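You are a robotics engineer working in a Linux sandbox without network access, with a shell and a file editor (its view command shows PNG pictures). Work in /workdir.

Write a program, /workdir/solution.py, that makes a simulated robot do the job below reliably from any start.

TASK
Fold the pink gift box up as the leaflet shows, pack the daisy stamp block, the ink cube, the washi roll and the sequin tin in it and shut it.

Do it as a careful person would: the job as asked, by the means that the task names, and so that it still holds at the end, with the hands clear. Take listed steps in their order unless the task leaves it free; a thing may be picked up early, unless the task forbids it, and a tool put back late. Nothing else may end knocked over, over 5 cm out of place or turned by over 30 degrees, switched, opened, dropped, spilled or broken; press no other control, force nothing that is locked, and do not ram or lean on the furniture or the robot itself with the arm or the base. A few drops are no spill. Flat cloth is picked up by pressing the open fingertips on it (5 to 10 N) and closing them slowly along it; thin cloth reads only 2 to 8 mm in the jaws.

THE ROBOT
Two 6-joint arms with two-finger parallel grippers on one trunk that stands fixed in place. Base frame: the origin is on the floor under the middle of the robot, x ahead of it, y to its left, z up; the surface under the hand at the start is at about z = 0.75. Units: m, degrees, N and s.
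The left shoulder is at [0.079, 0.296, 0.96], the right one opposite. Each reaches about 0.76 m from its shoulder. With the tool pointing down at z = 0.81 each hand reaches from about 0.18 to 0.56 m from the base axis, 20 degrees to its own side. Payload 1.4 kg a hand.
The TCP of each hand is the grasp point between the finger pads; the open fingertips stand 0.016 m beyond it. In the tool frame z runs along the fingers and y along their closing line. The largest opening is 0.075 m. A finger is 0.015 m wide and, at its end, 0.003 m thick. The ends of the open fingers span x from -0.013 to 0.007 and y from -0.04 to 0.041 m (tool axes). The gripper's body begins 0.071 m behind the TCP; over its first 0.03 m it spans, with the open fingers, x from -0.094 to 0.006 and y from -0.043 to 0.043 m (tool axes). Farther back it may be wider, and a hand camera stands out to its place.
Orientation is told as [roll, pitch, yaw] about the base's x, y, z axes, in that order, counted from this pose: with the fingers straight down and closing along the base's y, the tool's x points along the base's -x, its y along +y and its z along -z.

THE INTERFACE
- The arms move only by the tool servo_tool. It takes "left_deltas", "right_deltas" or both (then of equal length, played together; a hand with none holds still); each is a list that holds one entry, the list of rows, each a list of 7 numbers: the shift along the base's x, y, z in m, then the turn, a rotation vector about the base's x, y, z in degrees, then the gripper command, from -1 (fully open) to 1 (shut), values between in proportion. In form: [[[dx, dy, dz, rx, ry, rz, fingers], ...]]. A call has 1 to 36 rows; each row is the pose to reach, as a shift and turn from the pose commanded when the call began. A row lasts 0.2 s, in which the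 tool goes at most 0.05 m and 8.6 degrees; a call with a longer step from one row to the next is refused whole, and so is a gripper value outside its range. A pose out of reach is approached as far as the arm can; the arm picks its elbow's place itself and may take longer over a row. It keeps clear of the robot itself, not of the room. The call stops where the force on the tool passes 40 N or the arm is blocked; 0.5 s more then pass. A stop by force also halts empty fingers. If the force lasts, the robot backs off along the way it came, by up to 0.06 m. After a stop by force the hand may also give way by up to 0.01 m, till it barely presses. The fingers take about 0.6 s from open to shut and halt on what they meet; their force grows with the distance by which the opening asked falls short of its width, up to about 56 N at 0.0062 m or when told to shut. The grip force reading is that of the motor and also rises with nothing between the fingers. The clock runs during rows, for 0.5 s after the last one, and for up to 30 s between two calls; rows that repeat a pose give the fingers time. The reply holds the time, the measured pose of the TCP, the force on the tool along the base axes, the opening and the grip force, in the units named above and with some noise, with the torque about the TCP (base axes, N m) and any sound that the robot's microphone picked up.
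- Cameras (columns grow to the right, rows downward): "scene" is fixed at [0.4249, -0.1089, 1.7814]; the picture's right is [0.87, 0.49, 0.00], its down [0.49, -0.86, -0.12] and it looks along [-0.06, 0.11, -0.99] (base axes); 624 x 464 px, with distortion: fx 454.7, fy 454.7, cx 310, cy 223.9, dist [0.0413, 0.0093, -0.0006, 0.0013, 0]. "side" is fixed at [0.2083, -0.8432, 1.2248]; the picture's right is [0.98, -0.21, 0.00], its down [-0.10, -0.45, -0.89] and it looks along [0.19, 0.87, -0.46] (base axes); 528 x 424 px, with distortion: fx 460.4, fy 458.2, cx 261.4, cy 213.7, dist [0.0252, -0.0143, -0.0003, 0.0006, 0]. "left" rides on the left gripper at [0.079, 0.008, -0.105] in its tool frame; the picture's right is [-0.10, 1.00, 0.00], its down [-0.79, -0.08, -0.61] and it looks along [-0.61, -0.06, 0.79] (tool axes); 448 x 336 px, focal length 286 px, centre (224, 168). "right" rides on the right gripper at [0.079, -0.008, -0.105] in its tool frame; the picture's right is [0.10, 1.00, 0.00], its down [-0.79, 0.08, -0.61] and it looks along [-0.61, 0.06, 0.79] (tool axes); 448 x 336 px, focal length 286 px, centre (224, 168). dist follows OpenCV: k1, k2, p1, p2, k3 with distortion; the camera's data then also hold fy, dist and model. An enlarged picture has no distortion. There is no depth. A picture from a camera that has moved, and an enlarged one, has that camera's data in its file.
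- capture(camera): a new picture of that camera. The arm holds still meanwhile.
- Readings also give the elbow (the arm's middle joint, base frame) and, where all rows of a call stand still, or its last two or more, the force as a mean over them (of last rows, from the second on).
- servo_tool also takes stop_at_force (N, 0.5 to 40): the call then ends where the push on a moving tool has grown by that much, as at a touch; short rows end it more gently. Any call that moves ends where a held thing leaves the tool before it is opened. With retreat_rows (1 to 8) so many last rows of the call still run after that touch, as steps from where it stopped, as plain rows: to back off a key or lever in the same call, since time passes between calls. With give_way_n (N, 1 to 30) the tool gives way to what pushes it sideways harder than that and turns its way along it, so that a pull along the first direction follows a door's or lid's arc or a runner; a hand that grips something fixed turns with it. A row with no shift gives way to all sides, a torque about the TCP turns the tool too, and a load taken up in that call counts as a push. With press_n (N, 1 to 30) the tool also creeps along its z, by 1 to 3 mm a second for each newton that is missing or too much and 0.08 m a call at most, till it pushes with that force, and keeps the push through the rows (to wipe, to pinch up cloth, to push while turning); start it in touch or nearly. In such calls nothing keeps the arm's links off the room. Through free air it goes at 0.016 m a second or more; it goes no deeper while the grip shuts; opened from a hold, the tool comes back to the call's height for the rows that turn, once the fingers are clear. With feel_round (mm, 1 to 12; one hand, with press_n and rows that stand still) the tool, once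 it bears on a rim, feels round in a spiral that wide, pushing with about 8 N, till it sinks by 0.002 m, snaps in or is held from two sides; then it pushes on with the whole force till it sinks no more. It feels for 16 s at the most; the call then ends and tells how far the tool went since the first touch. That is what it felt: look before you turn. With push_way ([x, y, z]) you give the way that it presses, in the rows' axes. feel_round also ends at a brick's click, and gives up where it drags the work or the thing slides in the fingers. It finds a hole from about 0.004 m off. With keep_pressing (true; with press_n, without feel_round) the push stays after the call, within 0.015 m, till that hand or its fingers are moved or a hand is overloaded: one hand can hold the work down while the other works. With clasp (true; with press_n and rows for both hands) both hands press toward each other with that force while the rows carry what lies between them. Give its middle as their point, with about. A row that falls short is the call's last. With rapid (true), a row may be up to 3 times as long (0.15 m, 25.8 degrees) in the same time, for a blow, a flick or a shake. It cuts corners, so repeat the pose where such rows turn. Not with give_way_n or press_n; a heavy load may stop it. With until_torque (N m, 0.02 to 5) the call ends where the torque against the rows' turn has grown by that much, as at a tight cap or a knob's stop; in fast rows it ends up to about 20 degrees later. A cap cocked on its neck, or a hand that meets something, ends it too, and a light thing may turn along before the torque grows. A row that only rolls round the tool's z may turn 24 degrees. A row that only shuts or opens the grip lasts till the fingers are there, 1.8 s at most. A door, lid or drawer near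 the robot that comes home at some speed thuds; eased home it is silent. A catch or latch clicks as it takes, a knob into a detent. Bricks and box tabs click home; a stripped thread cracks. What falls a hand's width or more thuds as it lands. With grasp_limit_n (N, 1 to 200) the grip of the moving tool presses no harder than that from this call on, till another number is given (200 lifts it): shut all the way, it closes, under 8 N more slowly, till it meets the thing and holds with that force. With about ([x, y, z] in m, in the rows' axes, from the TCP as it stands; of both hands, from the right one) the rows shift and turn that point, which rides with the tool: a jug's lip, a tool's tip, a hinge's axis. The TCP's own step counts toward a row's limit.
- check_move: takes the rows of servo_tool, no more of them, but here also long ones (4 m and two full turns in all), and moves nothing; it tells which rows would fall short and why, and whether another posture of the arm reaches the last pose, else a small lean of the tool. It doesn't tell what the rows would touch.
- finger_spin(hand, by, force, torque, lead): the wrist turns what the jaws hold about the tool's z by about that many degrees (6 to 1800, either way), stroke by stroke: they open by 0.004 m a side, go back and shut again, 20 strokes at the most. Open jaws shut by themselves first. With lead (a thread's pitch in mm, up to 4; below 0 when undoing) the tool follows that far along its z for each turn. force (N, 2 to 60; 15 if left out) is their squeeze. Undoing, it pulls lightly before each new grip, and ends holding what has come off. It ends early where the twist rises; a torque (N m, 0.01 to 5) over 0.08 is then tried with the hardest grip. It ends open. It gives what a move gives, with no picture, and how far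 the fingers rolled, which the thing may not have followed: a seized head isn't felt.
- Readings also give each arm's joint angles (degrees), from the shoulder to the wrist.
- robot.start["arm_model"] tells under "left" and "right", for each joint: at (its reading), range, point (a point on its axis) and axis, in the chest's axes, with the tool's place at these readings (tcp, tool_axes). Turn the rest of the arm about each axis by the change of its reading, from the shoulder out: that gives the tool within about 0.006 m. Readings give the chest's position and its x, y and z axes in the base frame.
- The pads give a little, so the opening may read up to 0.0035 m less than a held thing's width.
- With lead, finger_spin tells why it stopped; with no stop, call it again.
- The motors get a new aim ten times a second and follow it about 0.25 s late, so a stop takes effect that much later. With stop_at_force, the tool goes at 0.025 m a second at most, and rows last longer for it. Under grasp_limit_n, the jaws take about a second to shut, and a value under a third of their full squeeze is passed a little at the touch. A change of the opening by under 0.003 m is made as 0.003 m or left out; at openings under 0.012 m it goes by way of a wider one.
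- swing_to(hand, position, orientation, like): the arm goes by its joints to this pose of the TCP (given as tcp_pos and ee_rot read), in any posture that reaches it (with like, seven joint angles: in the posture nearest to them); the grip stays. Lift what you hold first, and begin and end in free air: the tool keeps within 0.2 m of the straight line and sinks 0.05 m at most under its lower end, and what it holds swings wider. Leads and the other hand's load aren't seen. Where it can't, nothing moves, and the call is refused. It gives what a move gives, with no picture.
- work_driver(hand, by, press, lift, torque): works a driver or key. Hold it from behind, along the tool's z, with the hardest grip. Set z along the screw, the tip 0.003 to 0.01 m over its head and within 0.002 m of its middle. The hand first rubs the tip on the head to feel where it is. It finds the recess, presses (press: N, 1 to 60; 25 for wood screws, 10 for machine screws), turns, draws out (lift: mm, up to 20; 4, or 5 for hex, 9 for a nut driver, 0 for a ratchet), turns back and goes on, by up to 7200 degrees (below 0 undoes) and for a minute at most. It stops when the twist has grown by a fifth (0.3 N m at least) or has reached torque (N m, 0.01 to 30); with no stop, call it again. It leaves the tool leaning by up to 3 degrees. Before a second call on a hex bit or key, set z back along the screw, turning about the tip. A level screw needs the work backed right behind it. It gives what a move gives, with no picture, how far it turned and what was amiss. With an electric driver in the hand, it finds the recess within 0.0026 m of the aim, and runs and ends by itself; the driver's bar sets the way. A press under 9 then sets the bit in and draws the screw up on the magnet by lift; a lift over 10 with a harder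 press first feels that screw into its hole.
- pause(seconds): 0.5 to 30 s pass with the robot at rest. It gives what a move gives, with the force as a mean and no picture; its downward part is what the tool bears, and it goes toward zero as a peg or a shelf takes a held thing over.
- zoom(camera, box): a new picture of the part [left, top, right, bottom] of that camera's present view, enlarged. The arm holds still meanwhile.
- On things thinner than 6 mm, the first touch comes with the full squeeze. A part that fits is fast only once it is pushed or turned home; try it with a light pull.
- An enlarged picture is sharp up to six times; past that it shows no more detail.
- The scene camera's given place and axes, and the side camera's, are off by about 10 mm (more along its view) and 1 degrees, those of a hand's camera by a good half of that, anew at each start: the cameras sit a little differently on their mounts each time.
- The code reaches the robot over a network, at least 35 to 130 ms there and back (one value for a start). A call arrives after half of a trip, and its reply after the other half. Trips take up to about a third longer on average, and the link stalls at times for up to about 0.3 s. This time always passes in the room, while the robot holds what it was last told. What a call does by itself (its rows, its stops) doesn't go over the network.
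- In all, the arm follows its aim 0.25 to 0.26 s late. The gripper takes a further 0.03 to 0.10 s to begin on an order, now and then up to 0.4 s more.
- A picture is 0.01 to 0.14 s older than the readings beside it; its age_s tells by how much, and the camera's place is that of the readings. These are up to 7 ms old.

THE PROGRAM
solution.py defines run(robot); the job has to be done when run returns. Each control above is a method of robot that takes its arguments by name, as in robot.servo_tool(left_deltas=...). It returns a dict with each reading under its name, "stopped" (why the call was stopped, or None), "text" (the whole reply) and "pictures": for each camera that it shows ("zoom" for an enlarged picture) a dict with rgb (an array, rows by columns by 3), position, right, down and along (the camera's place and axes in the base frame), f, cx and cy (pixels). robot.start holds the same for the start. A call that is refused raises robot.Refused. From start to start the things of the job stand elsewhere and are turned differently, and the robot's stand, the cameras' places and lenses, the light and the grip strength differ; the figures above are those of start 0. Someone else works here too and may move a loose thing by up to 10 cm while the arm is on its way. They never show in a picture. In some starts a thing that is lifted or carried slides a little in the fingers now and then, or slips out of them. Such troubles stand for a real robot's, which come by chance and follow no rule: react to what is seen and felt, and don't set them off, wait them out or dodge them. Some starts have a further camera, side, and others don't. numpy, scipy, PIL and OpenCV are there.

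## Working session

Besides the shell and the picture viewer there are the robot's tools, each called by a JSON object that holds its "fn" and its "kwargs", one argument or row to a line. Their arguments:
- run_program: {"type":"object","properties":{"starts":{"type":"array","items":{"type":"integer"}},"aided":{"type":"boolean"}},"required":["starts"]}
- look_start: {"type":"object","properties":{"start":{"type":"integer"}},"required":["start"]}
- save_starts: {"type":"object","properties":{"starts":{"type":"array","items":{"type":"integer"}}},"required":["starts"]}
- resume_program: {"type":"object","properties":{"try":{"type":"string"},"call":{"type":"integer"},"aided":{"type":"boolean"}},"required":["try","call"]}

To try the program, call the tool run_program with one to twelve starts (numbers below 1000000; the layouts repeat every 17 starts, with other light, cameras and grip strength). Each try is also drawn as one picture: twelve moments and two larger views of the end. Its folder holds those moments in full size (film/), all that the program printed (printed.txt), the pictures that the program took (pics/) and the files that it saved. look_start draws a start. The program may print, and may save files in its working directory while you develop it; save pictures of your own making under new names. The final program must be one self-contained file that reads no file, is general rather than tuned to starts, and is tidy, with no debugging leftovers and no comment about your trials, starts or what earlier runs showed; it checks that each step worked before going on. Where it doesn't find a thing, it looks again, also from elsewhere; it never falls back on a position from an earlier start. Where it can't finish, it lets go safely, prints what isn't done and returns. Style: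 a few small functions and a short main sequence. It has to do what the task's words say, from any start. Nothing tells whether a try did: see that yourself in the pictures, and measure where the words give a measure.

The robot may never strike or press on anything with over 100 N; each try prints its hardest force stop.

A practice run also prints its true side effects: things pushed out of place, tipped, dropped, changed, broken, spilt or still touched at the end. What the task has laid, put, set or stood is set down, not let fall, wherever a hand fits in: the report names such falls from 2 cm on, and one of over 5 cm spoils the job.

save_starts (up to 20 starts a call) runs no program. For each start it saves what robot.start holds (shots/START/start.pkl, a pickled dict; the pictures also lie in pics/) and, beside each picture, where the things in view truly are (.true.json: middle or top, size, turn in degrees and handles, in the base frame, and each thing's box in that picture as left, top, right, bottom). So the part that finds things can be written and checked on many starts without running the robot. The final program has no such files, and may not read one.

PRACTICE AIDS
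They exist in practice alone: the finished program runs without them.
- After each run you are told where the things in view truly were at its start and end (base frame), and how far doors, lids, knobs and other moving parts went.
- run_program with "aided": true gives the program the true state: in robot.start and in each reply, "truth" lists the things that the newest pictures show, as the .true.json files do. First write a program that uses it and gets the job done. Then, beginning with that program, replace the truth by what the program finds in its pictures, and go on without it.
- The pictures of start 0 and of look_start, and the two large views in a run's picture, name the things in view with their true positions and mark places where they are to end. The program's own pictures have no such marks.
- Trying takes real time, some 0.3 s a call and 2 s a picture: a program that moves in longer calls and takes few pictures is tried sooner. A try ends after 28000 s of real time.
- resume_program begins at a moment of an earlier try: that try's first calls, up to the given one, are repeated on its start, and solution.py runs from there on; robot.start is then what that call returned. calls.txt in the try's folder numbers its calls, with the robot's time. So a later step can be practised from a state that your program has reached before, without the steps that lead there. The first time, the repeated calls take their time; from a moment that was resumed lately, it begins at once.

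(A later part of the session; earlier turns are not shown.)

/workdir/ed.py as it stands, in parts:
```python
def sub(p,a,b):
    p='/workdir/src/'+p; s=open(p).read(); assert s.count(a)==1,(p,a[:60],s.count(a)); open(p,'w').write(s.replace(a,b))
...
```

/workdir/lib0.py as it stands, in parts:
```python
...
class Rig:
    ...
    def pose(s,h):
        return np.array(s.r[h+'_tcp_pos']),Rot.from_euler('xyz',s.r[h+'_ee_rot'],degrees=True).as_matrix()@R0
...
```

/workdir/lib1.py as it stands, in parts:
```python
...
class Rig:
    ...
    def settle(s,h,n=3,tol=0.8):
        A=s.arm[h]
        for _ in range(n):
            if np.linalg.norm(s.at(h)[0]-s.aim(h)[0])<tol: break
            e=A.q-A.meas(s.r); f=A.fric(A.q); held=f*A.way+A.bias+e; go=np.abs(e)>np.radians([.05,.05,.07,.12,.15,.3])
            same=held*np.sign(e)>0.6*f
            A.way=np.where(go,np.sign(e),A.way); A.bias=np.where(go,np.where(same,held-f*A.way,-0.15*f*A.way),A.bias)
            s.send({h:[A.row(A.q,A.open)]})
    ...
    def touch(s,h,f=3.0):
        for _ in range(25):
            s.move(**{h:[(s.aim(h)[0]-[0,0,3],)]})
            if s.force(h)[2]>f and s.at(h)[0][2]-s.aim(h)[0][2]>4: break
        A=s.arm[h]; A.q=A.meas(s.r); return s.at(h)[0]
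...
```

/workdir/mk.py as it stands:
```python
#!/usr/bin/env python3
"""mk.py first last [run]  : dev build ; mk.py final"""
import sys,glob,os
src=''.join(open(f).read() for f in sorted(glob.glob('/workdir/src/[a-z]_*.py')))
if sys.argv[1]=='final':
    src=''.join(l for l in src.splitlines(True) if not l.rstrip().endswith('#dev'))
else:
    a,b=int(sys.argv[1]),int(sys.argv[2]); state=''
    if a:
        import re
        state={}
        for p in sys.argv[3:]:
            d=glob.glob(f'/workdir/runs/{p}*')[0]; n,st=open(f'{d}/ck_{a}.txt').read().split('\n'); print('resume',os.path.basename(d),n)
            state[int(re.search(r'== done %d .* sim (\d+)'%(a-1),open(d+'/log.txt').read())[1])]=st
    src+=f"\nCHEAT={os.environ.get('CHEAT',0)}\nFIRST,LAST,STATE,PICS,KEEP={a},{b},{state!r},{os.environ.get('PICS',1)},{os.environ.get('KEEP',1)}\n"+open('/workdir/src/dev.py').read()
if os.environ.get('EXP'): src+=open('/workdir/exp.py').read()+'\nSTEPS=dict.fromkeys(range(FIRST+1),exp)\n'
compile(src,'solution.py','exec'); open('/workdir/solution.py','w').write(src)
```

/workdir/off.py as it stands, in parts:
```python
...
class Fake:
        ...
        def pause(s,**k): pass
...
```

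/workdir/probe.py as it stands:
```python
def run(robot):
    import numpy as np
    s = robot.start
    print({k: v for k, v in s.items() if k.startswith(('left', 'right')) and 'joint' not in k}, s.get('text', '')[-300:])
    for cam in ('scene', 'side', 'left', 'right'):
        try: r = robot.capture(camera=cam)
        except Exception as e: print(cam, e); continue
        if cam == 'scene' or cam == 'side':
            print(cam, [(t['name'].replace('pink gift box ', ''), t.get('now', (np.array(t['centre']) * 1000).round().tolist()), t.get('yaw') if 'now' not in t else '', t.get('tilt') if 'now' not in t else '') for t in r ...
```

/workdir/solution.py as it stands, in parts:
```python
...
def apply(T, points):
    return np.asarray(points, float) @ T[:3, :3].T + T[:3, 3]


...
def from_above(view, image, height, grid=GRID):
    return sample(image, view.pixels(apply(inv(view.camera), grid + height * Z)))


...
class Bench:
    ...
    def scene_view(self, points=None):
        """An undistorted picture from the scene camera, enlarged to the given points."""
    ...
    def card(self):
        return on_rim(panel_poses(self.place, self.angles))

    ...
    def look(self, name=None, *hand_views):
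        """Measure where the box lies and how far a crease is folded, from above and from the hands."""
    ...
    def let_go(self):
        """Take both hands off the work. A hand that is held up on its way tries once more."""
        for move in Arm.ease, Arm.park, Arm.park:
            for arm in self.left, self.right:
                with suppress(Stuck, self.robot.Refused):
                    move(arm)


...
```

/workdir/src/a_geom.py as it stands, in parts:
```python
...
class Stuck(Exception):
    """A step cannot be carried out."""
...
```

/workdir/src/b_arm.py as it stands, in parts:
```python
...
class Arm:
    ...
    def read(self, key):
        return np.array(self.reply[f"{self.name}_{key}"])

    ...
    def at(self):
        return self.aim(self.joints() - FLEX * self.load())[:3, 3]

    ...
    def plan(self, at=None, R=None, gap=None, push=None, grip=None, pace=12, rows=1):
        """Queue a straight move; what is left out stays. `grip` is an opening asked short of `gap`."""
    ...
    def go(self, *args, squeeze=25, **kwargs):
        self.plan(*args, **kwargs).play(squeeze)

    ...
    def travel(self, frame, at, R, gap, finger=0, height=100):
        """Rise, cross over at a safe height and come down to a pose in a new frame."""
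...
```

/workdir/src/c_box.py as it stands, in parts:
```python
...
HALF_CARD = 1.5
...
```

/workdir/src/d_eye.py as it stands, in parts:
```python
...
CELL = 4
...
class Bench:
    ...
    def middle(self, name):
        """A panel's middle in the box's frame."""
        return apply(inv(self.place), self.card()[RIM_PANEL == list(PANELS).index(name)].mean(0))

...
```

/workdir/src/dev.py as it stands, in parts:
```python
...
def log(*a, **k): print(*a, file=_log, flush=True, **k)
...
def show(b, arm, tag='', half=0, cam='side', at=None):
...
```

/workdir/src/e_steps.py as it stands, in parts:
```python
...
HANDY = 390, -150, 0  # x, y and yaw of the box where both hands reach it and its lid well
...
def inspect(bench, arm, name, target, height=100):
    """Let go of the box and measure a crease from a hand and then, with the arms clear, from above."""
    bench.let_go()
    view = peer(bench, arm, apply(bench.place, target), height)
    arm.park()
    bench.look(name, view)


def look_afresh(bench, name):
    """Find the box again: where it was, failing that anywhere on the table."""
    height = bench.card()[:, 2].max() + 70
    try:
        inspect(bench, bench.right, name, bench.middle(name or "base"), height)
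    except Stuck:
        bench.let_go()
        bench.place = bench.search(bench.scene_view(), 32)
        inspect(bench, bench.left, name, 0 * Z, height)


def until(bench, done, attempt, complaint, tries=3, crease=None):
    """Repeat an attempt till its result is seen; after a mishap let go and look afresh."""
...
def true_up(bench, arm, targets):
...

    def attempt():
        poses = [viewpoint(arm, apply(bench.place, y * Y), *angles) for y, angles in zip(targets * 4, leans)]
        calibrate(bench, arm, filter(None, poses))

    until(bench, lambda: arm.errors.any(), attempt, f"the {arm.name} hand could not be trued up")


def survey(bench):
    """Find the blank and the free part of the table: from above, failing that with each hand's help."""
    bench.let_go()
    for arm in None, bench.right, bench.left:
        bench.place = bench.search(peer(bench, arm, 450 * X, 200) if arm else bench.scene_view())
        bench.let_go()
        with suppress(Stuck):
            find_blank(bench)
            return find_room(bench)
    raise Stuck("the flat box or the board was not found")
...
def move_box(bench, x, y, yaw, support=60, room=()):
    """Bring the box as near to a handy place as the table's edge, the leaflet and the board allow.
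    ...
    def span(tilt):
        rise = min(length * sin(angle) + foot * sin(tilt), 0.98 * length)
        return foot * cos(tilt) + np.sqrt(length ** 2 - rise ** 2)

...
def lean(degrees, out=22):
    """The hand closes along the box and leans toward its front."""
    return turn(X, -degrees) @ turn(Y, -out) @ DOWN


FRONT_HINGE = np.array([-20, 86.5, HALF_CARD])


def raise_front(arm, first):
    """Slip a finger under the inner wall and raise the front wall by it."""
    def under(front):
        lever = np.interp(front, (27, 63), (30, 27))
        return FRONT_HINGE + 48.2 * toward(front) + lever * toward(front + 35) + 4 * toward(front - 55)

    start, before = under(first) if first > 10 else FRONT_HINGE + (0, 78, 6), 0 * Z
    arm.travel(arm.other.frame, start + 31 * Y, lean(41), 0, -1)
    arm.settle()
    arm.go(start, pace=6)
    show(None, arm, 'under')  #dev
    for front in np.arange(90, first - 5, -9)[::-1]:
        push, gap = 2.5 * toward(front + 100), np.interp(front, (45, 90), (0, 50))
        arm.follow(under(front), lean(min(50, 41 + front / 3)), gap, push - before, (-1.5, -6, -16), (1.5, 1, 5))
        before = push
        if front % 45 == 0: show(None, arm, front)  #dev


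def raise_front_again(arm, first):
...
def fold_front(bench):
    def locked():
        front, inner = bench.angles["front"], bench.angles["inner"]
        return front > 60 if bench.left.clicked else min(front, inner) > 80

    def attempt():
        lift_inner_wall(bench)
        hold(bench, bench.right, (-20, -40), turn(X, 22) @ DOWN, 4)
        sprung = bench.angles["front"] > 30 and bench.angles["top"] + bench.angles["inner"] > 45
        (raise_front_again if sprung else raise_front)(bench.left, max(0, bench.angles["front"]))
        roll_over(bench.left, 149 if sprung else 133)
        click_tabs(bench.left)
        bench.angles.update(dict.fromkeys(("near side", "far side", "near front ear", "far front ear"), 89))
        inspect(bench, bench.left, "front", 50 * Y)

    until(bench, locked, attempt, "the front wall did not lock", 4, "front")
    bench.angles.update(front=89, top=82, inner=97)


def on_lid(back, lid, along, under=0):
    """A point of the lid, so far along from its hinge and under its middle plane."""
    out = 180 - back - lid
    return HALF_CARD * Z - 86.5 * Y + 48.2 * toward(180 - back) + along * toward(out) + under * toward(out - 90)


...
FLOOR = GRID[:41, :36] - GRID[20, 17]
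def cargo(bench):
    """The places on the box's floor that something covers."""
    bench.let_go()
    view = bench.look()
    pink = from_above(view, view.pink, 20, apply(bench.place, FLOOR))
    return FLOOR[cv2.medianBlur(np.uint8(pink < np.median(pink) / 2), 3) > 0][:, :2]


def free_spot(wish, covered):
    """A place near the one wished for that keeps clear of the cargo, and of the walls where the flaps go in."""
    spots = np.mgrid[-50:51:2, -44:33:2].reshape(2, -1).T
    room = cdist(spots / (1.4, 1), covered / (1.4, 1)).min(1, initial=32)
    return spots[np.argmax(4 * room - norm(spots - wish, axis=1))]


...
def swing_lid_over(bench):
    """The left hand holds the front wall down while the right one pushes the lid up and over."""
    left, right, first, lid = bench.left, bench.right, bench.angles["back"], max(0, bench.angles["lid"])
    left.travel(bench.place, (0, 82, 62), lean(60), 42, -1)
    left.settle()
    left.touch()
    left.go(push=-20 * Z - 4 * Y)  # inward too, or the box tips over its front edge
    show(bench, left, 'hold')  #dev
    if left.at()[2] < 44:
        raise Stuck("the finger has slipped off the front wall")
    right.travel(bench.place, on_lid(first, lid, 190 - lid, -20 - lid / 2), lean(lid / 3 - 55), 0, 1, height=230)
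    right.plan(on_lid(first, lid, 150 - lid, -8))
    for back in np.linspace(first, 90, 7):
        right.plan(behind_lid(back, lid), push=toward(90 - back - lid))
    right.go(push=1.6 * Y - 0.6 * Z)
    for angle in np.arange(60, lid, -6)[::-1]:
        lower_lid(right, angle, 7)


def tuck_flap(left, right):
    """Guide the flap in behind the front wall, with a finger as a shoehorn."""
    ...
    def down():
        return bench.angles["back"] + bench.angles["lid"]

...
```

```bash
cd /workdir; for d in runs/12[1-9]_* runs/13[0-4]_*; do [ -f $d/log.txt ] && sed -n '/== done 6/,$p' $d/log.txt | awk -v d=$d '/^(6|12|30|48|60|horn|70|levered) /{match($0,/box \[[^]]*\]/); s=substr($0,RSTART+5,RLENGTH-6); n=split(s,a," "); printf "%s ", a[n]} /look#.* lid /{match($0,/sc [0-9]+/); printf "%s ", substr($0,RSTART,RLENGTH)} END{print d}'; done | awk 'NF>1' | tail -60
```

```text
0 0 0 0 0 0 sc 78 runs/121_start44
0 0 0 0 0 0 sc 54 runs/121_start55
0 0 0 0 0 0 sc 45 runs/121_start57
0 0 0 0 0 0 sc 55 runs/121_start61
0 0 0 0 0 0 sc 51 runs/121_start65
0 0 0 0 0 0 sc 71 runs/121_start66
0 0 0 0 0 0 sc 51 runs/121_start67
0 0 0 0 0 0 sc 46 runs/121_start68
0 0 0 0 0 0 sc 77 runs/121_start69
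0 0 0 0 0 0 sc 52 runs/121_start70
0 0 0 0 0 0 sc 42 runs/121_start72
0 0 0 0 0 0 sc 56 runs/122_start63
0 0 0 0 0 0 sc 52 runs/122_start73
0 0 0 0 0 0 sc 60 runs/122_start75
0 0 0 0 0 0 sc 65 runs/122_start76
4 3 0 0 0 0 sc 53 runs/122_start77
0 0 0 0 0 0 sc 61 runs/122_start78
0 0 0 0 0 0 sc 60 runs/122_start79
0 0 0 0 0 0 sc 52 runs/122_start80
0 0 0 0 0 0 sc 52 runs/122_start81
0 0 0 0 0 0 sc 61 runs/122_start85
0 0 0 0 0 0 sc 63 runs/122_start88
0 0 0 0 0 0 sc 54 runs/123_start105
0 0 0 0 0 0 sc 55 runs/123_start82
0 0 0 0 0 0 sc 77 runs/123_start83
0 0 0 0 0 0 sc 68 runs/123_start84
0 0 0 0 0 0 sc 56 runs/123_start86
0 0 0 0 0 0 sc 48 runs/123_start87
0 0 0 0 0 0 sc 73 runs/123_start89
0 0 0 0 0 0 sc 36 runs/123_start91
0 0 0 0 0 0 sc 83 runs/123_start93
0 0 0 0 0 0 sc 51 sc 57 runs/123_start95
0 0 0 0 0 0 sc 85 runs/123_start97
0 0 0 0 0 0 sc 51 runs/123_start98
0 0 0 0 0 0 sc 60 sc 66 runs/128_start112
0 0 0 0 0 0 sc 37 runs/128_start113
0 0 0 0 0 0 sc 27 runs/128_start116
0 0 0 0 0 0 sc 48 runs/128_start118
0 0 0 0 0 0 sc 73 runs/128_start119
0 0 0 0 0 0 sc 50 runs/128_start120
0 0 0 0 0 0 sc 69 runs/128_start121
0 0 0 0 0 0 sc 61 runs/128_start122
0 0 0 0 0 0 sc 57 runs/128_start95
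0 0 0 0 0 0 sc 61 runs/129_start112
0 0 0 0 0 0 sc 48 runs/129_start129
0 0 0 0 0 0 sc 65 runs/129_start130
0 0 0 0 0 0 sc 67 runs/129_start133
sc 121 sc 124 0 0 0 0 0 0 sc 63 runs/129_start139
0 0 0 0 0 0 sc 77 runs/129_start146
0 0 0 0 0 0 sc 72 runs/131_start152
0 0 0 0 0 0 sc 59 runs/132_start118
0 0 0 0 0 0 sc 83 runs/132_start122
0 0 0 0 0 0 sc 78 runs/132_start130
0 0 0 0 0 0 sc 69 runs/132_start152
0 0 0 0 0 0 sc 39 runs/134_start162
0 0 0 0 0 0 sc 119 sc 30 runs/134_start167
sc 168 0 0 0 sc 72 runs/134_start173
```

```bash
cd /workdir; cp probe.py solution.py; cat runs/136_start162/printed.txt | cut -c1-900
```

```text
{'left_tcp_pos': [0.3775, -0.0777, 0.8075], 'left_ee_rot': [-29.6, -22.8, 13.0], 'left_ft_force': [1.6, -2.0, -1.4], 'left_torque': [0.06, 0.0, 0.01], 'left_opening': 0.0192, 'left_grasp_force': 0.0, 'left_elbow': [0.179, 0.174, 1.175], 'right_tcp_pos': [0.3856, -0.1503, 0.8429], 'right_ee_rot': [34.3, -17.2, -15.7], 'right_ft_force': [1.1, -0.3, 4.6], 'right_torque': [0.04, 0.04, 0.02], 'right_opening': 0.0, 'right_grasp_force': 17.1, 'right_elbow': [0.138, -0.2851, 1.2169]} ening: 0.0
right_grasp_force: 17.1
right_joint angles: [11.1, 13.1, 0.0, 132.0, 4.1, 66.9, 27.9]
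right_elbow: [0.138, -0.2851, 1.2169]
right joints allow a turn about the tool's z of: [90.0, -150.0]
chest position: [-0.0001, -0.0, 0.96]
chest axes: [[1.0, 0.0, 0.0], [0.0, 1.0, 0.0], [0.0, 0.0, 1.0]]
scene [('pink gift box', [393.0, -145.0, 751.0], -179.0, 0), ('washi roll', [353.0, -91.0, 763.0], 28.0, 0), ('sequin tin', [433.0, -90.0, 762.0], -134.0, 0), ('wall top', 86.9, '', ''), ('front wall', 89.4, '', ''), ('inner wall', 92.3, '', ''), ('lid', 78.4, '', ''), ('lid flap', 98.5, '', ''), ('right lid wing', 93.0, '', ''), ('left lid wing', 93.8, '', ''), ('back wall', 85.8, '', ''), ('right side', 89.1, '', ''), ('right back ear', 89.3, '', ''), ('left side', 89.1, '', ''), ('order board', [452.0, 154.0, 754.0], -91.0, 0), ('gift box leaflet', [691.0, -169.0, 883.0], -92.0, 0)]
side [('pink gift box', [393.0, -145.0, 751.0], -179.0, 0), ('sequin tin', [433.0, -90.0, 762.0], -134.0, 0), ('wall top', 86.9, '', ''), ('front wall', 89.4, '', ''), ('inner wall', 92.3, '', ''), ('lid', 78.4, '', ''), ('lid flap', 98.5, '', ''), ('right lid wing', 93.0, '', ''), ('left lid wing', 93.8, '', ''), ('back wall', 85.8, '', ''), ('right side', 89.1, '', ''), ('right back ear', 89.3, '', ''), ('left side', 89.1, '', ''), ('order board', [452.0, 154.0, 754.0], -91.0, 0), ('gift box leaflet', [691.0, -169.0, 883.0], -92.0, 0)]
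```

{"fn": "resume_program", "kwargs": {
  "try": "133_start162",
  "call": 682,
  "aided": true
}}

```text
start 162: the program ran to its end; ended at 1685 s after 4 calls; force stops 0; side effects: kit box front is still touched; kit box roll is still touched; kit box lid is still touched; kit box flap is still touched; picture: runs/137_start162/film.png
truly, at the start (base frame, m): pink gift box middle [0.398, -0.153, 0.751], turned -177.0 degrees; daisy stamp block middle [0.499, 0.195, 0.768], turned -88.0 degrees; pink gift box inside top [0.398, -0.155, 0.753], turned -177.0 degrees; ink cube middle [0.497, 0.115, 0.768], turned -98.0 degrees; washi roll middle [0.409, 0.198, 0.768], turned 88.0 degrees; sequin tin middle [0.407, 0.118, 0.767], turned -82.0 degrees; order board middle [0.453, 0.156, 0.754], turned -92.0 degrees; pink gift box right side middle [0.278, -0.16, 0.751], turned to 0.0 degrees (shut 90.0, open 0.0); pink gift box inner wall middle [0.389, 0.012, 0.751], turned to 0.0 degrees (shut 90.0, open 0.0); pink gift box right front ear middle [0.272, -0.047, 0.751], turned to -0.0 degrees (shut 90.0, open 0.0); pink gift box wall top middle [0.391, -0.015, 0.751], turned to -0.0 degrees (shut 90.0, open 0.0); pink gift box front wall middle [0.392, -0.043, 0.751], turned to -0.0 degrees (shut 90.0, open 0.0); pink gift box right back ear middle [0.284, -0.27, 0.751], turned to 0.0 degrees (shut 90.0, open 0.0); pink gift box back wall middle [0.404, -0.264, 0.751], turned to -0.0 degrees (shut 90.0, open 0.0); pink gift box left side middle [0.519, -0.147, 0.751], turned to 0.0 degrees (shut 90.0, open 0.0); pink gift box left front ear middle [0.513, -0.035, 0.751], turned to -0.0 degrees (shut 90.0, open 0.0)
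truly, at the end (base frame, m): pink gift box middle [0.387, -0.15, 0.767], turned 179.0 degrees; pink gift box front wall middle [0.388, -0.061, 0.775], turned to 89.3 degrees (shut 90.0, open 0.0); pink gift box inner wall middle [0.388, -0.068, 0.777], turned to 92.4 degrees (shut 90.0, open 0.0); pink gift box wall top middle [0.388, -0.06, 0.799], turned to 86.7 degrees (shut 90.0, open 0.0); pink gift box lid middle [0.387, -0.148, 0.849], turned to 65.1 degrees (shut 90.0, open 0.0); pink gift box lid flap middle [0.388, -0.056, 0.854], turned to 64.7 degrees (shut 90.0, open 0.0); pink gift box back wall middle [0.385, -0.231, 0.806], turned to 90.5 degrees (shut 90.0, open 0.0); pink gift box right lid wing middle [0.296, -0.139, 0.832], turned to 93.2 degrees (shut 90.0, open 0.0); pink gift box left lid wing middle [0.478, -0.141, 0.832], turned to 93.9 degrees (shut 90.0, open 0.0); pink gift box left back ear middle [0.455, -0.229, 0.805], turned to 90.1 degrees (shut 90.0, open 0.0); pink gift box right side middle [0.29, -0.145, 0.79], turned to 89.1 degrees (shut 90.0, open 0.0); pink gift box left side middle [0.484, -0.148, 0.79], turned to 89.1 degrees (shut 90.0, open 0.0); order board middle [0.452, 0.154, 0.754], turned -91.0 degrees; gift box leaflet middle [0.691, -0.169, 0.883], turned -92.0 degrees
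truly, parts that move: pink gift box right side turns from 90 (shut) to 0 (open) degrees: 0 at the start, 0 to 89.1 on the way, 89.1 at the end; pink gift box inner wall turns from 90 (shut) to 0 (open) degrees: 0 at the start, 0 to 96.1 on the way, 92.4 at the end; pink gift box right front ear turns from 90 (shut) to 0 (open) degrees: -0 at the start, -0 to -0 on the way, -0 at the end; pink gift box wall top turns from 90 (shut) to 0 (open) degrees: -0 at the start, -0 to 86.7 on the way, 86.7 at the end; pink gift box front wall turns from 90 (shut) to 0 (open) degrees: -0 at the start, -0 to 89.4 on the way, 89.3 at the end; pink gift box right back ear turns from 90 (shut) to 0 (open) degrees: 0 at the start, 0 to 90.1 on the way, 90.1 at the end; pink gift box back wall turns from 90 (shut) to 0 (open) degrees: -0 at the start, -0 to 90.5 on the way, 90.5 at the end; pink gift box left side turns from 90 (shut) to 0 (open) degrees: 0 at the start, 0 to 89.1 on the way, 89.1 at the end
{'left_tcp_pos': [0.3661, -0.0719, 0.7901], 'left_ee_rot': [-65.6, -13.5, 19.3], 'left_ft_force': [-0.2, -1.0, 18.9], 'left_torque': [0.11, 0.07, 0.02], 'left_opening': 0.041, 'left_grasp_force': 0.0, 'left_elbow': [0.228, 0.169, 1.14], 'right_tcp_pos': [0.3783, -0.1639, 0.8648], 'right_ee_rot': [38.8, -14.4, -16.5], 'right_ft_force': [0.2, -2.8, 4.3], 'right_torque': [0.01, 0.05, 0.04], 'right_opening': 0.0, 'right_grasp_force': 17.1, 'right_elbow': [0.125, -0.2931, 1.2199]} : 0.0
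right_grasp_force: 17.1
right_joint angles: [6.3, 9.8, 0.0, 131.7, 9.3, 59.8, 25.8]
right_elbow: [0.125, -0.2931, 1.2199]
right joints allow a turn about the tool's z of: [90.0, -150.0]
chest position: [-0.0004, -0.0, 0.96]
chest axes: [[1.0, 0.0, 0.0003], [0.0, 1.0, 0.0], [-0.0003, 0.0, 1.0]]
scene [('pink gift box', [387.0, -150.0, 767.0], 179.0, 10), ('washi roll', [349.0, -94.0, 768.0], 26.0, 10), ('front wall', 89.3, '', ''), ('inner wall', 92.4, '', ''), ('wall top', 86.7, '', ''), ('lid', 65.1, '', ''), ('lid flap', 64.9, '', ''), ('back wall', 90.5, '', ''), ('right lid wing', 93.2, '', ''), ('right back ear', 90.1, '', ''), ('left lid wing', 93.9, '', ''), ('right side', 89.1, '', ''), ('left side', 89.1, '', ''), ('order board', [452.0, 154.0, 754.0], -91.0, 0), ('gift box leaflet', [691.0, -169.0, 883.0], -92.0, 0)]
side [('pink gift box', [387.0, -150.0, 767.0], 179.0, 10), ('front wall', 89.3, '', ''), ('inner wall', 92.4, '', ''), ('wall top', 86.7, '', ''), ('lid', 65.1, '', ''), ('lid flap', 64.8, '', ''), ('back wall', 90.5, '', ''), ('right lid wing', 93.2, '', ''), ('left lid wing', 93.9, '', ''), ('right side', 89.1, '', ''), ('left side', 89.1, '', ''), ('order board', [452.0, 154.0, 754.0], -91.0, 0), ('gift box leaflet', [691.0, -169.0, 883.0], -92.0, 0)]
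```

```bash
cd /workdir; cp solution_final_v3.py solution.py; for r in 129_start139 129_start130 134_start173 132_start152; do echo "#### $r"; sed -n '/== done 2/,/== done 3/p' runs/$r/log.txt | cut -c1-150 | grep -v "^squeezed\|^gripped\|^drawn\|^TEXT" | head -48; done
```

```text
#### 129_start139
== done 2 fold_ears call 273 sim 664 real 637
roll r [  8 -26   0] e [-9 -4 -2] F [-3  0 27] Ty-0.2 o52/0 box [ 1 -6  1  1  0] ffe:75 top:15
  look#20 [ 405. -243.] -10.0 sc 138 off [1 0 1 0 0] top 14(14.6) #cam 
roll r [  7 -27   4] e [-11  -3   2] F [-6  0 22] Ty-0.1 o50/5 box [1 0 1 0 0] inner:14 top:51
  look#21 [ 403. -256.] -9.9 sc 121 off [0 1 1 0 0] top 23(22.1) #cam 
hold r [-25 -36   6] e [-4  3  1] F [ 0 -1 31] Ty0.0 o4/0 box [0 1 0 0 0] top:22
under l [-21 178  -3] e [ -1  13 -11] F [-2  4  2] Ty-0.0 o0/8 box [0 1 0 0 0] inner:3 top:23
0 l [-18 158  21] e [ 2 -3  5] F [-1  4  0] Ty0.0 o0/8 box [0 1 0 0 0] front:8 inner:9 top:42
45 l [-20 126  69] e [ 0 -3  6] F [-1  3 -1] Ty-0.1 o0/8 box [0 1 0 0 0] ffe:78 fs:82 front:44
90 l [-19  72  78] e [ 1 -2  4] F [-2  3  2] Ty-0.0 o50/1 box [0 1 0 0 0] ffe:87 front:79 top:41
(149, [0, -2, -5]) l [-20  56  67] e [ 0 -3 -3] F [-1  1  4] Ty0.0 o54/1 box [0 1 0 0 0] ffe:94 front:89 inner:11 top:49
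(181, [-1, -3, -5]) l [-19  51  57] e [1 0 5] F [-1  5  6] Ty0.0 o46/2 box [0 1 0 0 0] ffe:98 fs:84 front:91 inner:14 nfe:94 top:61
(213, [-2, -2, -4]) l [-21  54  31] e [-1 -1 -5] F [0 4 4] Ty-0.0 o35/3 box [0 1 0 0 0] ffe:92 fs:90 inner:28 nfe:92 ns:90 top:98
upright l [-20  85  25] e [ 0 -3  1] F [-1  3  6] Ty0.0 o29/2 box [0 0 0 0 0] ffe:90 inner:46 nfe:90
MISHAP the front wall did not lock |  the left arm was held up ['click_tabs', 'go', 'play']
  look#22 [ 398. -249.] -8.2 sc 158 off [1 0 0 0 0] front 54(?) top 48(?) inner 38(?) #cam 
hold r [-21 -37   6] e [-2  3  1] F [ 0 -1 28] Ty-0.0 o4/0 box [1 0 0 0 0] ffe:88 fs:85 front:52 inner:30 ns:87 top:57
again l [-21  93  39] e [-1  4  2] F [-2  8  4] Ty0.0 o38/1 box [1 0 0 0 0] ffe:94 front:91 nfe:94 top:56
(149, [1, -3, -5]) l [-19  55  81] e [ 1 -3 11] F [-2  4  6] Ty0.0 o52/0 box [1 0 0 0 0] nfe:97
(181, [2, -3, -12]) l [-17  49  71] e [ 3 -2 19] F [-6  7 22] Ty0.1 o45/0 box [1 0 0 0 0] 
(213, [2, -6, -12]) l [-16  53  58] e [ 4 -2 21] F [-5  9 20] Ty0.1 o36/1 box [1 0 0 0 0] ffe:96 nfe:99
upright l [-13  83  52] e [ 7 -5 28] F [-4  5 10] Ty-0.0 o30/1 box [1 0 0 0 0] inner:36 top:64
low l [-11  87  55] e [ 9 -1 15] F [0 4 7] Ty-0.1 o30/1 box [1 0 0 0 0] ffe:90 front:86 nfe:90 top:69
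low l [-11  88  56] e [ 9  0 13] F [ 1  2 11] Ty-0.1 o30/0 box [1 0 0 0 0] ffe:89 top:71
low l [-11  87  56] e [ 9 -1 12] F [ 1  2 17] Ty-0.1 o30/0 box [1 0 0 0 0] front:85 nbe:89
MISHAP the front wall did not lock |  the inner wall is caught on the ears ['click_tabs']
  look#23 [ 399. -248.] -8.4 sc 157 off [0 1 0 0 0] front 53(?) top 35(?) inner 57(?) #cam 
hold r [-23 -36   6] e [-3  3  1] F [ 0 -1 29] Ty0.0 o3/0 box [0 1 0 0 0] ffe:88 front:52 inner:31 top:57
again l [-19  94  31] e [ 1  6 -7] F [-2  6  0] Ty-0.0 o40/1 box [0 1 0 0 0] ffe:91 front:88
(149, [0, -3, -3]) l [-22  60  60] e [ -2   1 -10] F [ 0  2 -1] Ty0.0 o52/1 box [0 1 0 0 0] ffe:88 front:80
(181, [0, -3, -2]) l [-26  55  46] e [-6  3 -6] F [-3  6  3] Ty0.0 o46/1 box [0 1 0 0 0] ffe:90 front:86 inner:32 top:64
(213, [2, -4, -3]) l [-22  56  34] e [-2  1 -3] F [-5  6  4] Ty0.0 o35/2 box [0 1 0 0 0] ffe:94 fs:88 front:91 inner:45 nfe:94 ns:88 top:77
upright l [-17  86  26] e [ 3 -2  2] F [-2  3  3] Ty-0.0 o30/1 box [0 0 0 0 0] ffe:90 fs:90 front:89 inner:48 nfe:90 ns:90 top:95
low l [-19  85   8] e [ 1 -3 -6] F [ 0 -1 15] Ty0.1 o30/1 box [0 0 0 0 0] inner:57 top:96
  look#24 [ 400. -248.] -8.6 sc 128 off [-1  0  0  0  0] front 86(?) top 83(79.8) inner 97(?) #cam 
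WRONG top
== done 3 fold_front call 431 sim 970 real 924
#### 129_start130
== done 2 fold_ears call 283 sim 678 real 654
roll r [  7 -25   1] e [-9  0  0] F [-6  0 20] Ty-0.0 o53/4 box [-1 -1  1  0  0] ffe:89 inner:14 top:44
  look#21 [ 398. -228.] -11.9 sc 204 off [ 0 -1  1  0  0] top 17(18.0) #cam 
hold r [-22 -37   4] e [-2  2  0] F [ 0 -1 29] Ty0.1 o3/0 box [ 0 -1  0  0  0] ffe:86 top:18
MISHAP the front wall did not lock |  the left arm was held up ['raise_front', 'go', 'play']
  look#22 [ 398. -229.] -11.9 sc 212 off [ 0 -1  1  0  0] front 3(?) top 16(?) inner 1(?) #cam 
hold r [-23 -38   4] e [-3  2  0] F [ 0 -2 28] Ty0.1 o5/0 box [0 0 0 0 0] top:20
under l [ -9 182   9] e [11 18  2] F [-5 12 13] Ty0.1 o0/6 box [0 0 0 0 0] inner:2
0.0 l [-15 160  16] e [ 5 -2  0] F [0 3 0] Ty0.0 o0/6 box [ 0 -1  0  0  0] front:5 inner:8 top:33
45.0 l [-21 128  67] e [-1 -1  4] F [ 0  3 -2] Ty-0.0 o0/5 box [-1 -1  0  1  0] front:46 inner:6 top:30
90.0 l [-17  72  79] e [ 3 -2  5] F [-2  4  2] Ty0.0 o50/0 box [-1 -1  0  1  0] ffe:94 front:91 nfe:91
(149, [-1, -3, -5]) l [-17  61  72] e [3 3 2] F [-1  5  7] Ty-0.0 o51/1 box [-1 -1  0  1  0] ffe:99 front:92 inner:13 nfe:111 top:49
(181, [-1, -3, -10]) l [-15  57  59] e [5 5 7] F [-1  7 14] Ty-0.1 o45/1 box [-1 -1  0  1  0] fs:84 inner:43 nfe:105 top:53
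MISHAP the front wall did not lock |  the left arm was held up ['roll_over', 'follow', 'go', 'play']
  look#23 [ 399. -227.] -11.9 sc 179 off [0 0 1 0 0] front 53(?) top 49(?) inner 26(?) #cam 
hold r [-23 -37   4] e [-3  2  0] F [ 0 -2 30] Ty0.1 o4/0 box [0 0 0 0 0] ffe:89 front:52 inner:34 nfe:89 top:42
again l [-17  92  39] e [3 3 2] F [-1  4  1] Ty-0.0 o40/0 box [0 0 0 0 0] front:84
(149, [0, -3, -4]) l [-26  56  63] e [-6 -2 -7] F [1 0 1] Ty-0.0 o53/1 box [0 0 0 0 0] front:78 inner:44 top:58
(181, [1, -2, -3]) l [-25  52  48] e [-5  1 -5] F [-4  3  2] Ty-0.0 o46/1 box [0 0 0 0 0] ffe:91 fs:87 front:83 inner:52 top:63
(213, [1, -2, -2]) l [-24  55  28] e [-4  0 -9] F [-4  5  3] Ty-0.0 o34/2 box [0 0 0 0 0] ffe:92 fs:88 front:90 inner:62 nfe:92 ns:88 top:77
upright l [-21  90  14] e [ -1   2 -10] F [-2  2  3] Ty-0.0 o29/1 box [0 0 0 1 0] ffe:90 front:88 inner:70 nfe:90 top:86
low l [-22  89   6] e [-2  1  4] F [-3  3 18] Ty-0.0 o29/1 box [0 0 0 1 0] fs:89 ns:89 top:87
  look#24 [ 399. -228.] -11.9 sc 176 off [0 0 0 1 0] front 93(?) top 82(79.3) inner 97(?) #cam 
== done 3 fold_front call 418 sim 943 real 917
#### 134_start173
== done 2 fold_ears call 280 sim 691 real 689
roll r [ 14 -26   1] e [-4 -1 -1] F [-2  0 24] Ty-0.2 o53/0 box [0 0 1 1 0] inner:-1 top:2
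  look#20 [ 407. -234.] -10.7 sc 165 off [ 0 -1  1  0  0] top 1(1.5) #cam 
roll r [  5 -23   3] e [-8 -1  2] F [-4  0 24] Ty-0.2 o55/4 box [ 0  2  1 -1  0] inner:15 top:45
  look#21 [ 407. -237.] -10.6 sc 165 off [ 0 -1  1  0  0] top 17(18.0) #cam 
hold r [-22 -37   5] e [-3  2  1] F [ 0  0 31] Ty0.0 o3/0 box [ 0 -1  0  0  0] ffe:87 top:18
under l [-14 188  -1] e [ 6 24 -9] F [-3  8  3] Ty-0.0 o0/28 box [ 0 -1  0  0  0] inner:-1 top:11
0 l [-12 181  17] e [ 8 19  1] F [0 7 2] Ty0.0 o0/27 box [ 0 -1  0  0  0] inner:7 top:30
45 l [-24 125  67] e [-4 -4  4] F [ 0  3 -2] Ty-0.0 o0/28 box [ 0 -1  0  0  0] front:48 inner:8 top:35
90 l [-18  72  77] e [ 2 -2  3] F [-2  4  2] Ty0.0 o50/0 box [ 0 -1  0  0  0] ffe:88 front:83 top:34
(149, [0, -2, -4]) l [-22  58  66] e [-2  0 -4] F [-2  3  3] Ty-0.0 o53/1 box [ 0 -1  0  0  0] ffe:94 front:91 inner:11 nfe:92 top:43
(181, [-1, -2, -4]) l [-20  51  53] e [ 0 -1  0] F [-2  4  5] Ty0.0 o47/0 box [ 0 -1  0  0  0] ffe:99 inner:13 nfe:101 ns:85 top:65
(213, [0, -4, -8]) l [-18  53  43] e [ 2 -2  6] F [-3  7 11] Ty-0.0 o36/2 box [ 0 -1  0  0  0] ffe:98 fs:88 inner:33 nfe:98 ns:88 top:73
upright l [-15  84  33] e [ 5 -4  9] F [-3  4  6] Ty-0.0 o30/2 box [ 0 -1  0  0  0] ffe:92 fs:90 inner:36 nfe:92 ns:90 top:98
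low l [-17  83   8] e [  3  -5 -12] F [ 0 -1 13] Ty-0.1 o29/1 box [ 0 -1  0  0  0] inner:57
  look#22 [ 407. -238.] -10.7 sc 153 off [-1  0  0  1  0] front 88(?) top 83(?) inner 97(?) #cam 
== done 3 fold_front call 369 sim 862 real 883
#### 132_start152
== done 2 fold_ears call 276 sim 702 real 819
roll r [  7 -24   4] e [-11  -1   1] F [-7  0 22] Ty-0.1 o53/5 box [0 2 1 1 0] ffe:88 inner:15 top:43
  look#21 [ 385. -221.] -11.3 sc 161 off [0 0 1 1 0] top 17(17.5) #cam 
hold r [-26 -37   7] e [-4  3  1] F [ 0 -1 31] Ty-0.1 o4/0 box [0 0 0 1 0] top:18
under l [-19 176   6] e [ 1 12 -1] F [-4  7  4] Ty-0.0 o0/0 box [0 0 0 1 0] inner:1
0 l [-18 171  13] e [ 2 10 -3] F [-1  6  0] Ty0.0 o0/0 box [0 0 0 1 0] inner:6 top:26
45 l [-22 126  65] e [-2 -3  2] F [ 1  2 -3] Ty-0.0 o0/0 box [0 0 0 1 0] front:46 inner:7 top:31
90 l [-18  72  79] e [ 2 -2  5] F [-2  3  3] Ty-0.0 o50/0 box [0 0 0 1 0] ffe:90 front:89 top:30
(149, [-1, -3, -5]) l [-17  60  69] e [ 3  1 -1] F [-1  4  6] Ty0.0 o53/1 box [0 0 0 1 0] ffe:93 front:91 inner:12 nfe:93 top:54
(181, [-2, -2, -5]) l [-24  49  50] e [-4 -3 -2] F [0 3 6] Ty0.0 o44/1 box [0 0 0 1 0] ffe:94 fs:89 inner:14 nfe:94 ns:89 top:89
MISHAP the front wall did not lock |  the left arm was held up ['roll_over', 'follow', 'go', 'play']
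  look#22 [ 385. -223.] -11.2 sc 145 off [0 0 1 0 0] front 53(?) top 59(?) inner 14(?) #cam 
hold r [-26 -38   7] e [-5  3  1] F [-1 -1 31] Ty-0.1 o3/0 box [0 0 0 0 0] ffe:89 fs:86 front:52 inner:16 nfe:89 ns:86 top:58
again l [-19  91  37] e [ 1  3 -1] F [-1  4  1] Ty-0.0 o40/0 box [0 0 0 0 0] front:83
(149, [0, -3, -4]) l [-23  55  66] e [-3 -3 -4] F [0 1 1] Ty0.0 o53/1 box [0 0 0 0 0] front:78 inner:19 top:73
(181, [1, -2, -3]) l [-25  51  49] e [-5 -1 -4] F [-3  4  2] Ty0.0 o46/2 box [0 0 0 0 0] ffe:93 fs:89 front:85 inner:24 nfe:94 ns:90 top:85
(213, [2, -2, -3]) l [-24  54  33] e [-4 -1 -3] F [-4  4  2] Ty0.0 o36/2 box [0 0 0 0 0] ffe:90 front:88 inner:33 nfe:90 top:97
upright l [-21  88  18] e [-1  0 -6] F [-3  3  3] Ty-0.0 o30/2 box [-1 -1  0  0  0] inner:55
low l [-21  87   8] e [-1 -1  2] F [-1  1 19] Ty-0.0 o30/1 box [-1 -1  0  0  0] inner:58
  look#23 [ 385. -223.] -11.3 sc 140 off [-1  0  1  1  0] front 78(?) top 53(80.2) inner 53(?) #cam 
WRONG top
== done 3 fold_front call 395 sim 932 real 1108
```

```bash
cd /workdir; cmp solution.py solution_final_v3.py && echo "solution = v3"; cp -r src src_final_v3; cat ed.py; cat sm.sh; cat endm.py
```

```text
solution = v3
def sub(p,a,b):
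    p='/workdir/src/'+p; s=open(p).read(); assert s.count(a)==1,(p,a[:60],s.count(a)); open(p,'w').write(s.replace(a,b))
def span(p,a,z,b):
    p='/workdir/src/'+p; s=open(p).read(); i=s.index(a); j=s.index(z,i+1); open(p,'w').write(s[:i]+b+s[j:])
#!/bin/bash
for d in runs/$1_*; do echo "${d:14}: $(grep -E '^== done' $d/log.txt | tail -1 | cut -d' ' -f3,4) | $(grep -E '^(FAILED|MISHAP|NOTE)' $d/log.txt | cut -c1-120 | uniq -c | sed 's/^ *//' | tr '\n' ';') W:$(grep -E '^WRONG' $d/log.txt | cut -c7- | tr '\n' ',')"; done
import pickle,cv2,numpy as np,glob,sys
ims=[]
for r in sorted(glob.glob(f'/workdir/runs/{sys.argv[1]}_*')):
    row=[]
    for pat in ('zoom','left'):
        f=sorted(glob.glob(f'{r}/pics/*_{pat}.png'),key=lambda s:int(s.split('/')[-1].split('_')[0]))[-1]
        im=cv2.imread(f); im=cv2.resize(im,(330,280),interpolation=cv2.INTER_AREA); row.append(im)
    im=np.hstack(row); cv2.putText(im,r.split('start')[-1],(5,22),0,0.8,(0,255,255),2); ims.append(im)
while len(ims)%3: ims.append(0*ims[0])
cv2.imwrite('/workdir/v1.png',np.vstack([np.hstack(ims[i:i+3]) for i in range(0,len(ims),3)]))
```

```bash
cd /workdir; python3 - <<'E'
exec(open('/workdir/ed.py').read())
sub('e_steps.py','''FRONT_HINGE = np.array([-20, 86.5, HALF_CARD])

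''','''def feel_table(arm, frame, at, tilt, gap):
    """Touch the table with the lower finger to learn how far a leaning hand is off, and allow for that."""
    arm.travel(frame, (*at, 18), lean(tilt), gap, 1)
    arm.touch()
    log('felt', tilt, arm.at().round(1), arm.read('ft_force'))  #dev
    high = np.clip(ON_TABLE - arm.at()[2], -14, 14)
    arm.frame, arm.finger = frame @ pose(high * (0.5 * Y - Z)), -1


FRONT_HINGE = np.array([-20, 86.5, HALF_CARD])
ON_TABLE = 4  # the height of a leaning fingertip whose corner is on the table

''')
sub('e_steps.py','''    start, before = under(first) if first > 10 else FRONT_HINGE + (0, 78, 6), 0 * Z
    arm.travel(arm.other.frame, start + 31 * Y, lean(41), 0, -1)
    arm.settle()
    arm.go(start, pace=6)
''','''    start, before = FRONT_HINGE + (0, 78, 6), 0 * Z
    feel_table(arm, arm.other.frame, start[:2] + (0, 33), 41, 0)
    arm.go(start + 31 * Y, lean(41))
    arm.settle()
    arm.go(start, pace=6)
''')
sub('e_steps.py','''        if front % 45 == 0: show(None, arm, front)  #dev
''','''        if front % 45 == 0: show(None, arm, front)  #dev
    arm.frame = arm.other.frame
''')
sub('e_steps.py','''    left.travel(bench.place, (0, 82, 62), lean(60), 42, -1)
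    left.settle()
    left.touch()
    left.go(push=-20 * Z - 4 * Y)  # inward too, or the box tips over its front edge
    show(bench, left, 'hold')  #dev
    if left.at()[2] < 44:
        raise Stuck("the finger has slipped off the front wall")
''','''    feel_table(left, bench.place, (0, 130), 60, 42)
    left.plan((0, 104, 62), lean(60)).go((0, 75, 62), pace=8)
    left.settle()
    left.touch()
    show(bench, left, 'wall')  #dev
    if left.at()[2] < 44:
        raise Stuck("the finger has missed the front wall")
    left.go(push=-20 * Z - 5 * Y)  # inward too, or the box tips over its front edge
    show(bench, left, 'hold')  #dev
''')
sub('e_steps.py','''    right.go(push=1.6 * Y - 0.6 * Z)
''','''    right.go(push=1.6 * Y - 0.6 * Z)
    show(bench, right, 'up')  #dev
''')
sub('e_steps.py','''        inspect(bench, bench.right, name, bench.middle(name or "base"), height)
''','''        inspect(bench, bench.right, name, bench.middle(name or "base") * (X + Y), height)
''')
sub('e_steps.py','''    def attempt():
        if down() < 70:
            move_box(bench, *HANDY)
        if down() < 160:
            swing_lid_over(bench)
            tuck_flap(left, right)
        else:
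            right.travel(bench.place, on_lid(90, down() - 90, 100, -15), lean(-27), 0, 1)
        right.go(on_lid(90, 91, 100, -4), push=-4 * Z, pace=4)
        show(bench, right, 'pressed')  #dev
        bench.robot.pause(seconds=15)
        inspect(bench, left, "lid", 90 * Y)

    inspect(bench, left, "back", 0 * Z)
    until(bench, lambda: down() > 176, attempt, "the lid does not stay shut", 4, "lid")
''','''    def close():
        if down() < 70:
            move_box(bench, *HANDY)
        if down() < 160:
            swing_lid_over(bench)
            tuck_flap(left, right)
        else:
            right.travel(bench.place, on_lid(90, down() - 90, 100, -15), lean(-27), 0, 1)
        right.go(on_lid(90, 91, 100, -4), push=-4 * Z, pace=4)
        show(bench, right, 'pressed')  #dev
        bench.robot.pause(seconds=15)

    def attempt():
        with suppress(Stuck):
            close()
        if traceback.format_exc(): log('closed', len(cargo(bench)) if down() > 176 else '')  #dev
        inspect(bench, left, "lid", 90 * Y)

    def shut():
        if down() > 176: log('covered', len(cargo(bench)) * CELL ** 2)  #dev
        return down() > 176 and len(cargo(bench)) * CELL ** 2 < 400

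    inspect(bench, left, "back", 0 * Z)
    until(bench, shut, attempt, "the lid does not stay shut", 5, "lid")
''')
sub('e_steps.py','''        if traceback.format_exc(): log('closed', len(cargo(bench)) if down() > 176 else '')  #dev
''','')
sub('e_steps.py','''"the front wall did not lock", 4, "front")''','''"the front wall did not lock", 6, "front")''')
E
grep -n "def cargo" -A7 src/e_steps.py; python3 - 133 < endm.py
```

```text
533:def cargo(bench):
534-    """The places on the box's floor that something covers."""
535-    bench.let_go()
536-    view = bench.look()
537-    pink = from_above(view, view.pink, 20, apply(bench.place, FLOOR))
538-    return FLOOR[cv2.medianBlur(np.uint8(pink < np.median(pink) / 2), 3) > 0][:, :2]
539-
540-
```

View /workdir/v1.png

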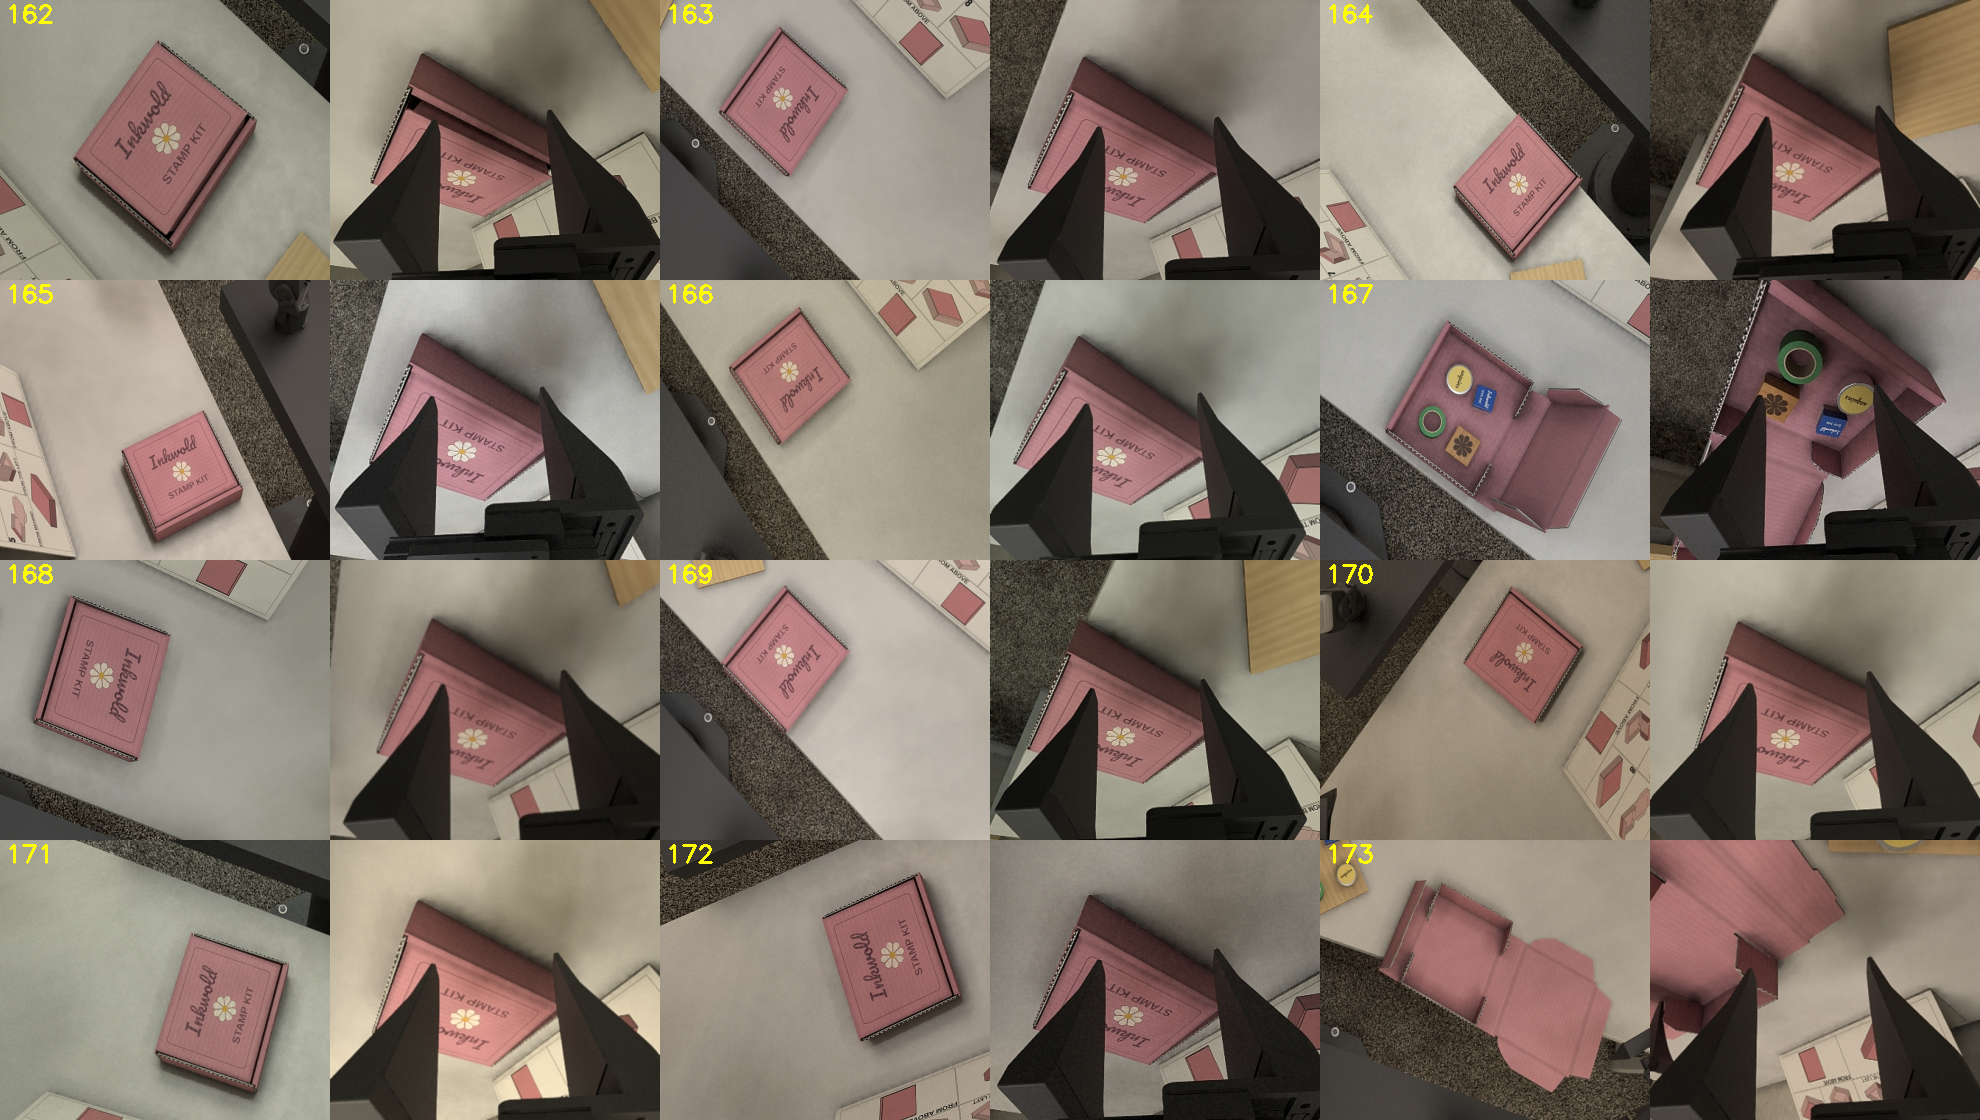

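```bash
cd /workdir; cat runs/133_start162/printed.txt; python3 - <<'E'
exec(open('/workdir/ed.py').read())
span('e_steps.py','def cargo(bench):','def free_spot','''def not_card(bench, view):
    """The places between the box's walls where a view from above shows something else than card."""
    pink = from_above(view, view.pink, 20, apply(bench.place, FLOOR))
    return FLOOR[cv2.medianBlur(np.uint8(pink < np.median(pink) / 2), 3) > 0][:, :2]


def cargo(bench):
    bench.let_go()
    return not_card(bench, bench.look())


''')
span('e_steps.py','    def shut():','    inspect(bench, left, "back", 0 * Z)\n    until(bench, shut','''    def shut():
        """The lid is down, and nothing shows but its print."""
        if down() > 176: log('covered', len(not_card(bench, bench.scene_view(bench.card()))) * CELL ** 2)  #dev
        return down() > 176 and len(not_card(bench, bench.scene_view(bench.card()))) * CELL ** 2 < 2500

''')
sub('e_steps.py','''        with suppress(Stuck):
            close()
''','''        with suppress(Stuck):
            bench.closing = True  #dev
            close()
            bench.closing = False  #dev
        if bench.closing: log('MISHAP closing')  #dev
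''')
E
PICS=0 ./mk.py 0 7; python3 -c "import ast;ast.parse(open('/workdir/solution.py').read())"
```

```text
Stopped: the lid does not stay shut. Not done: shutting the lid.
```

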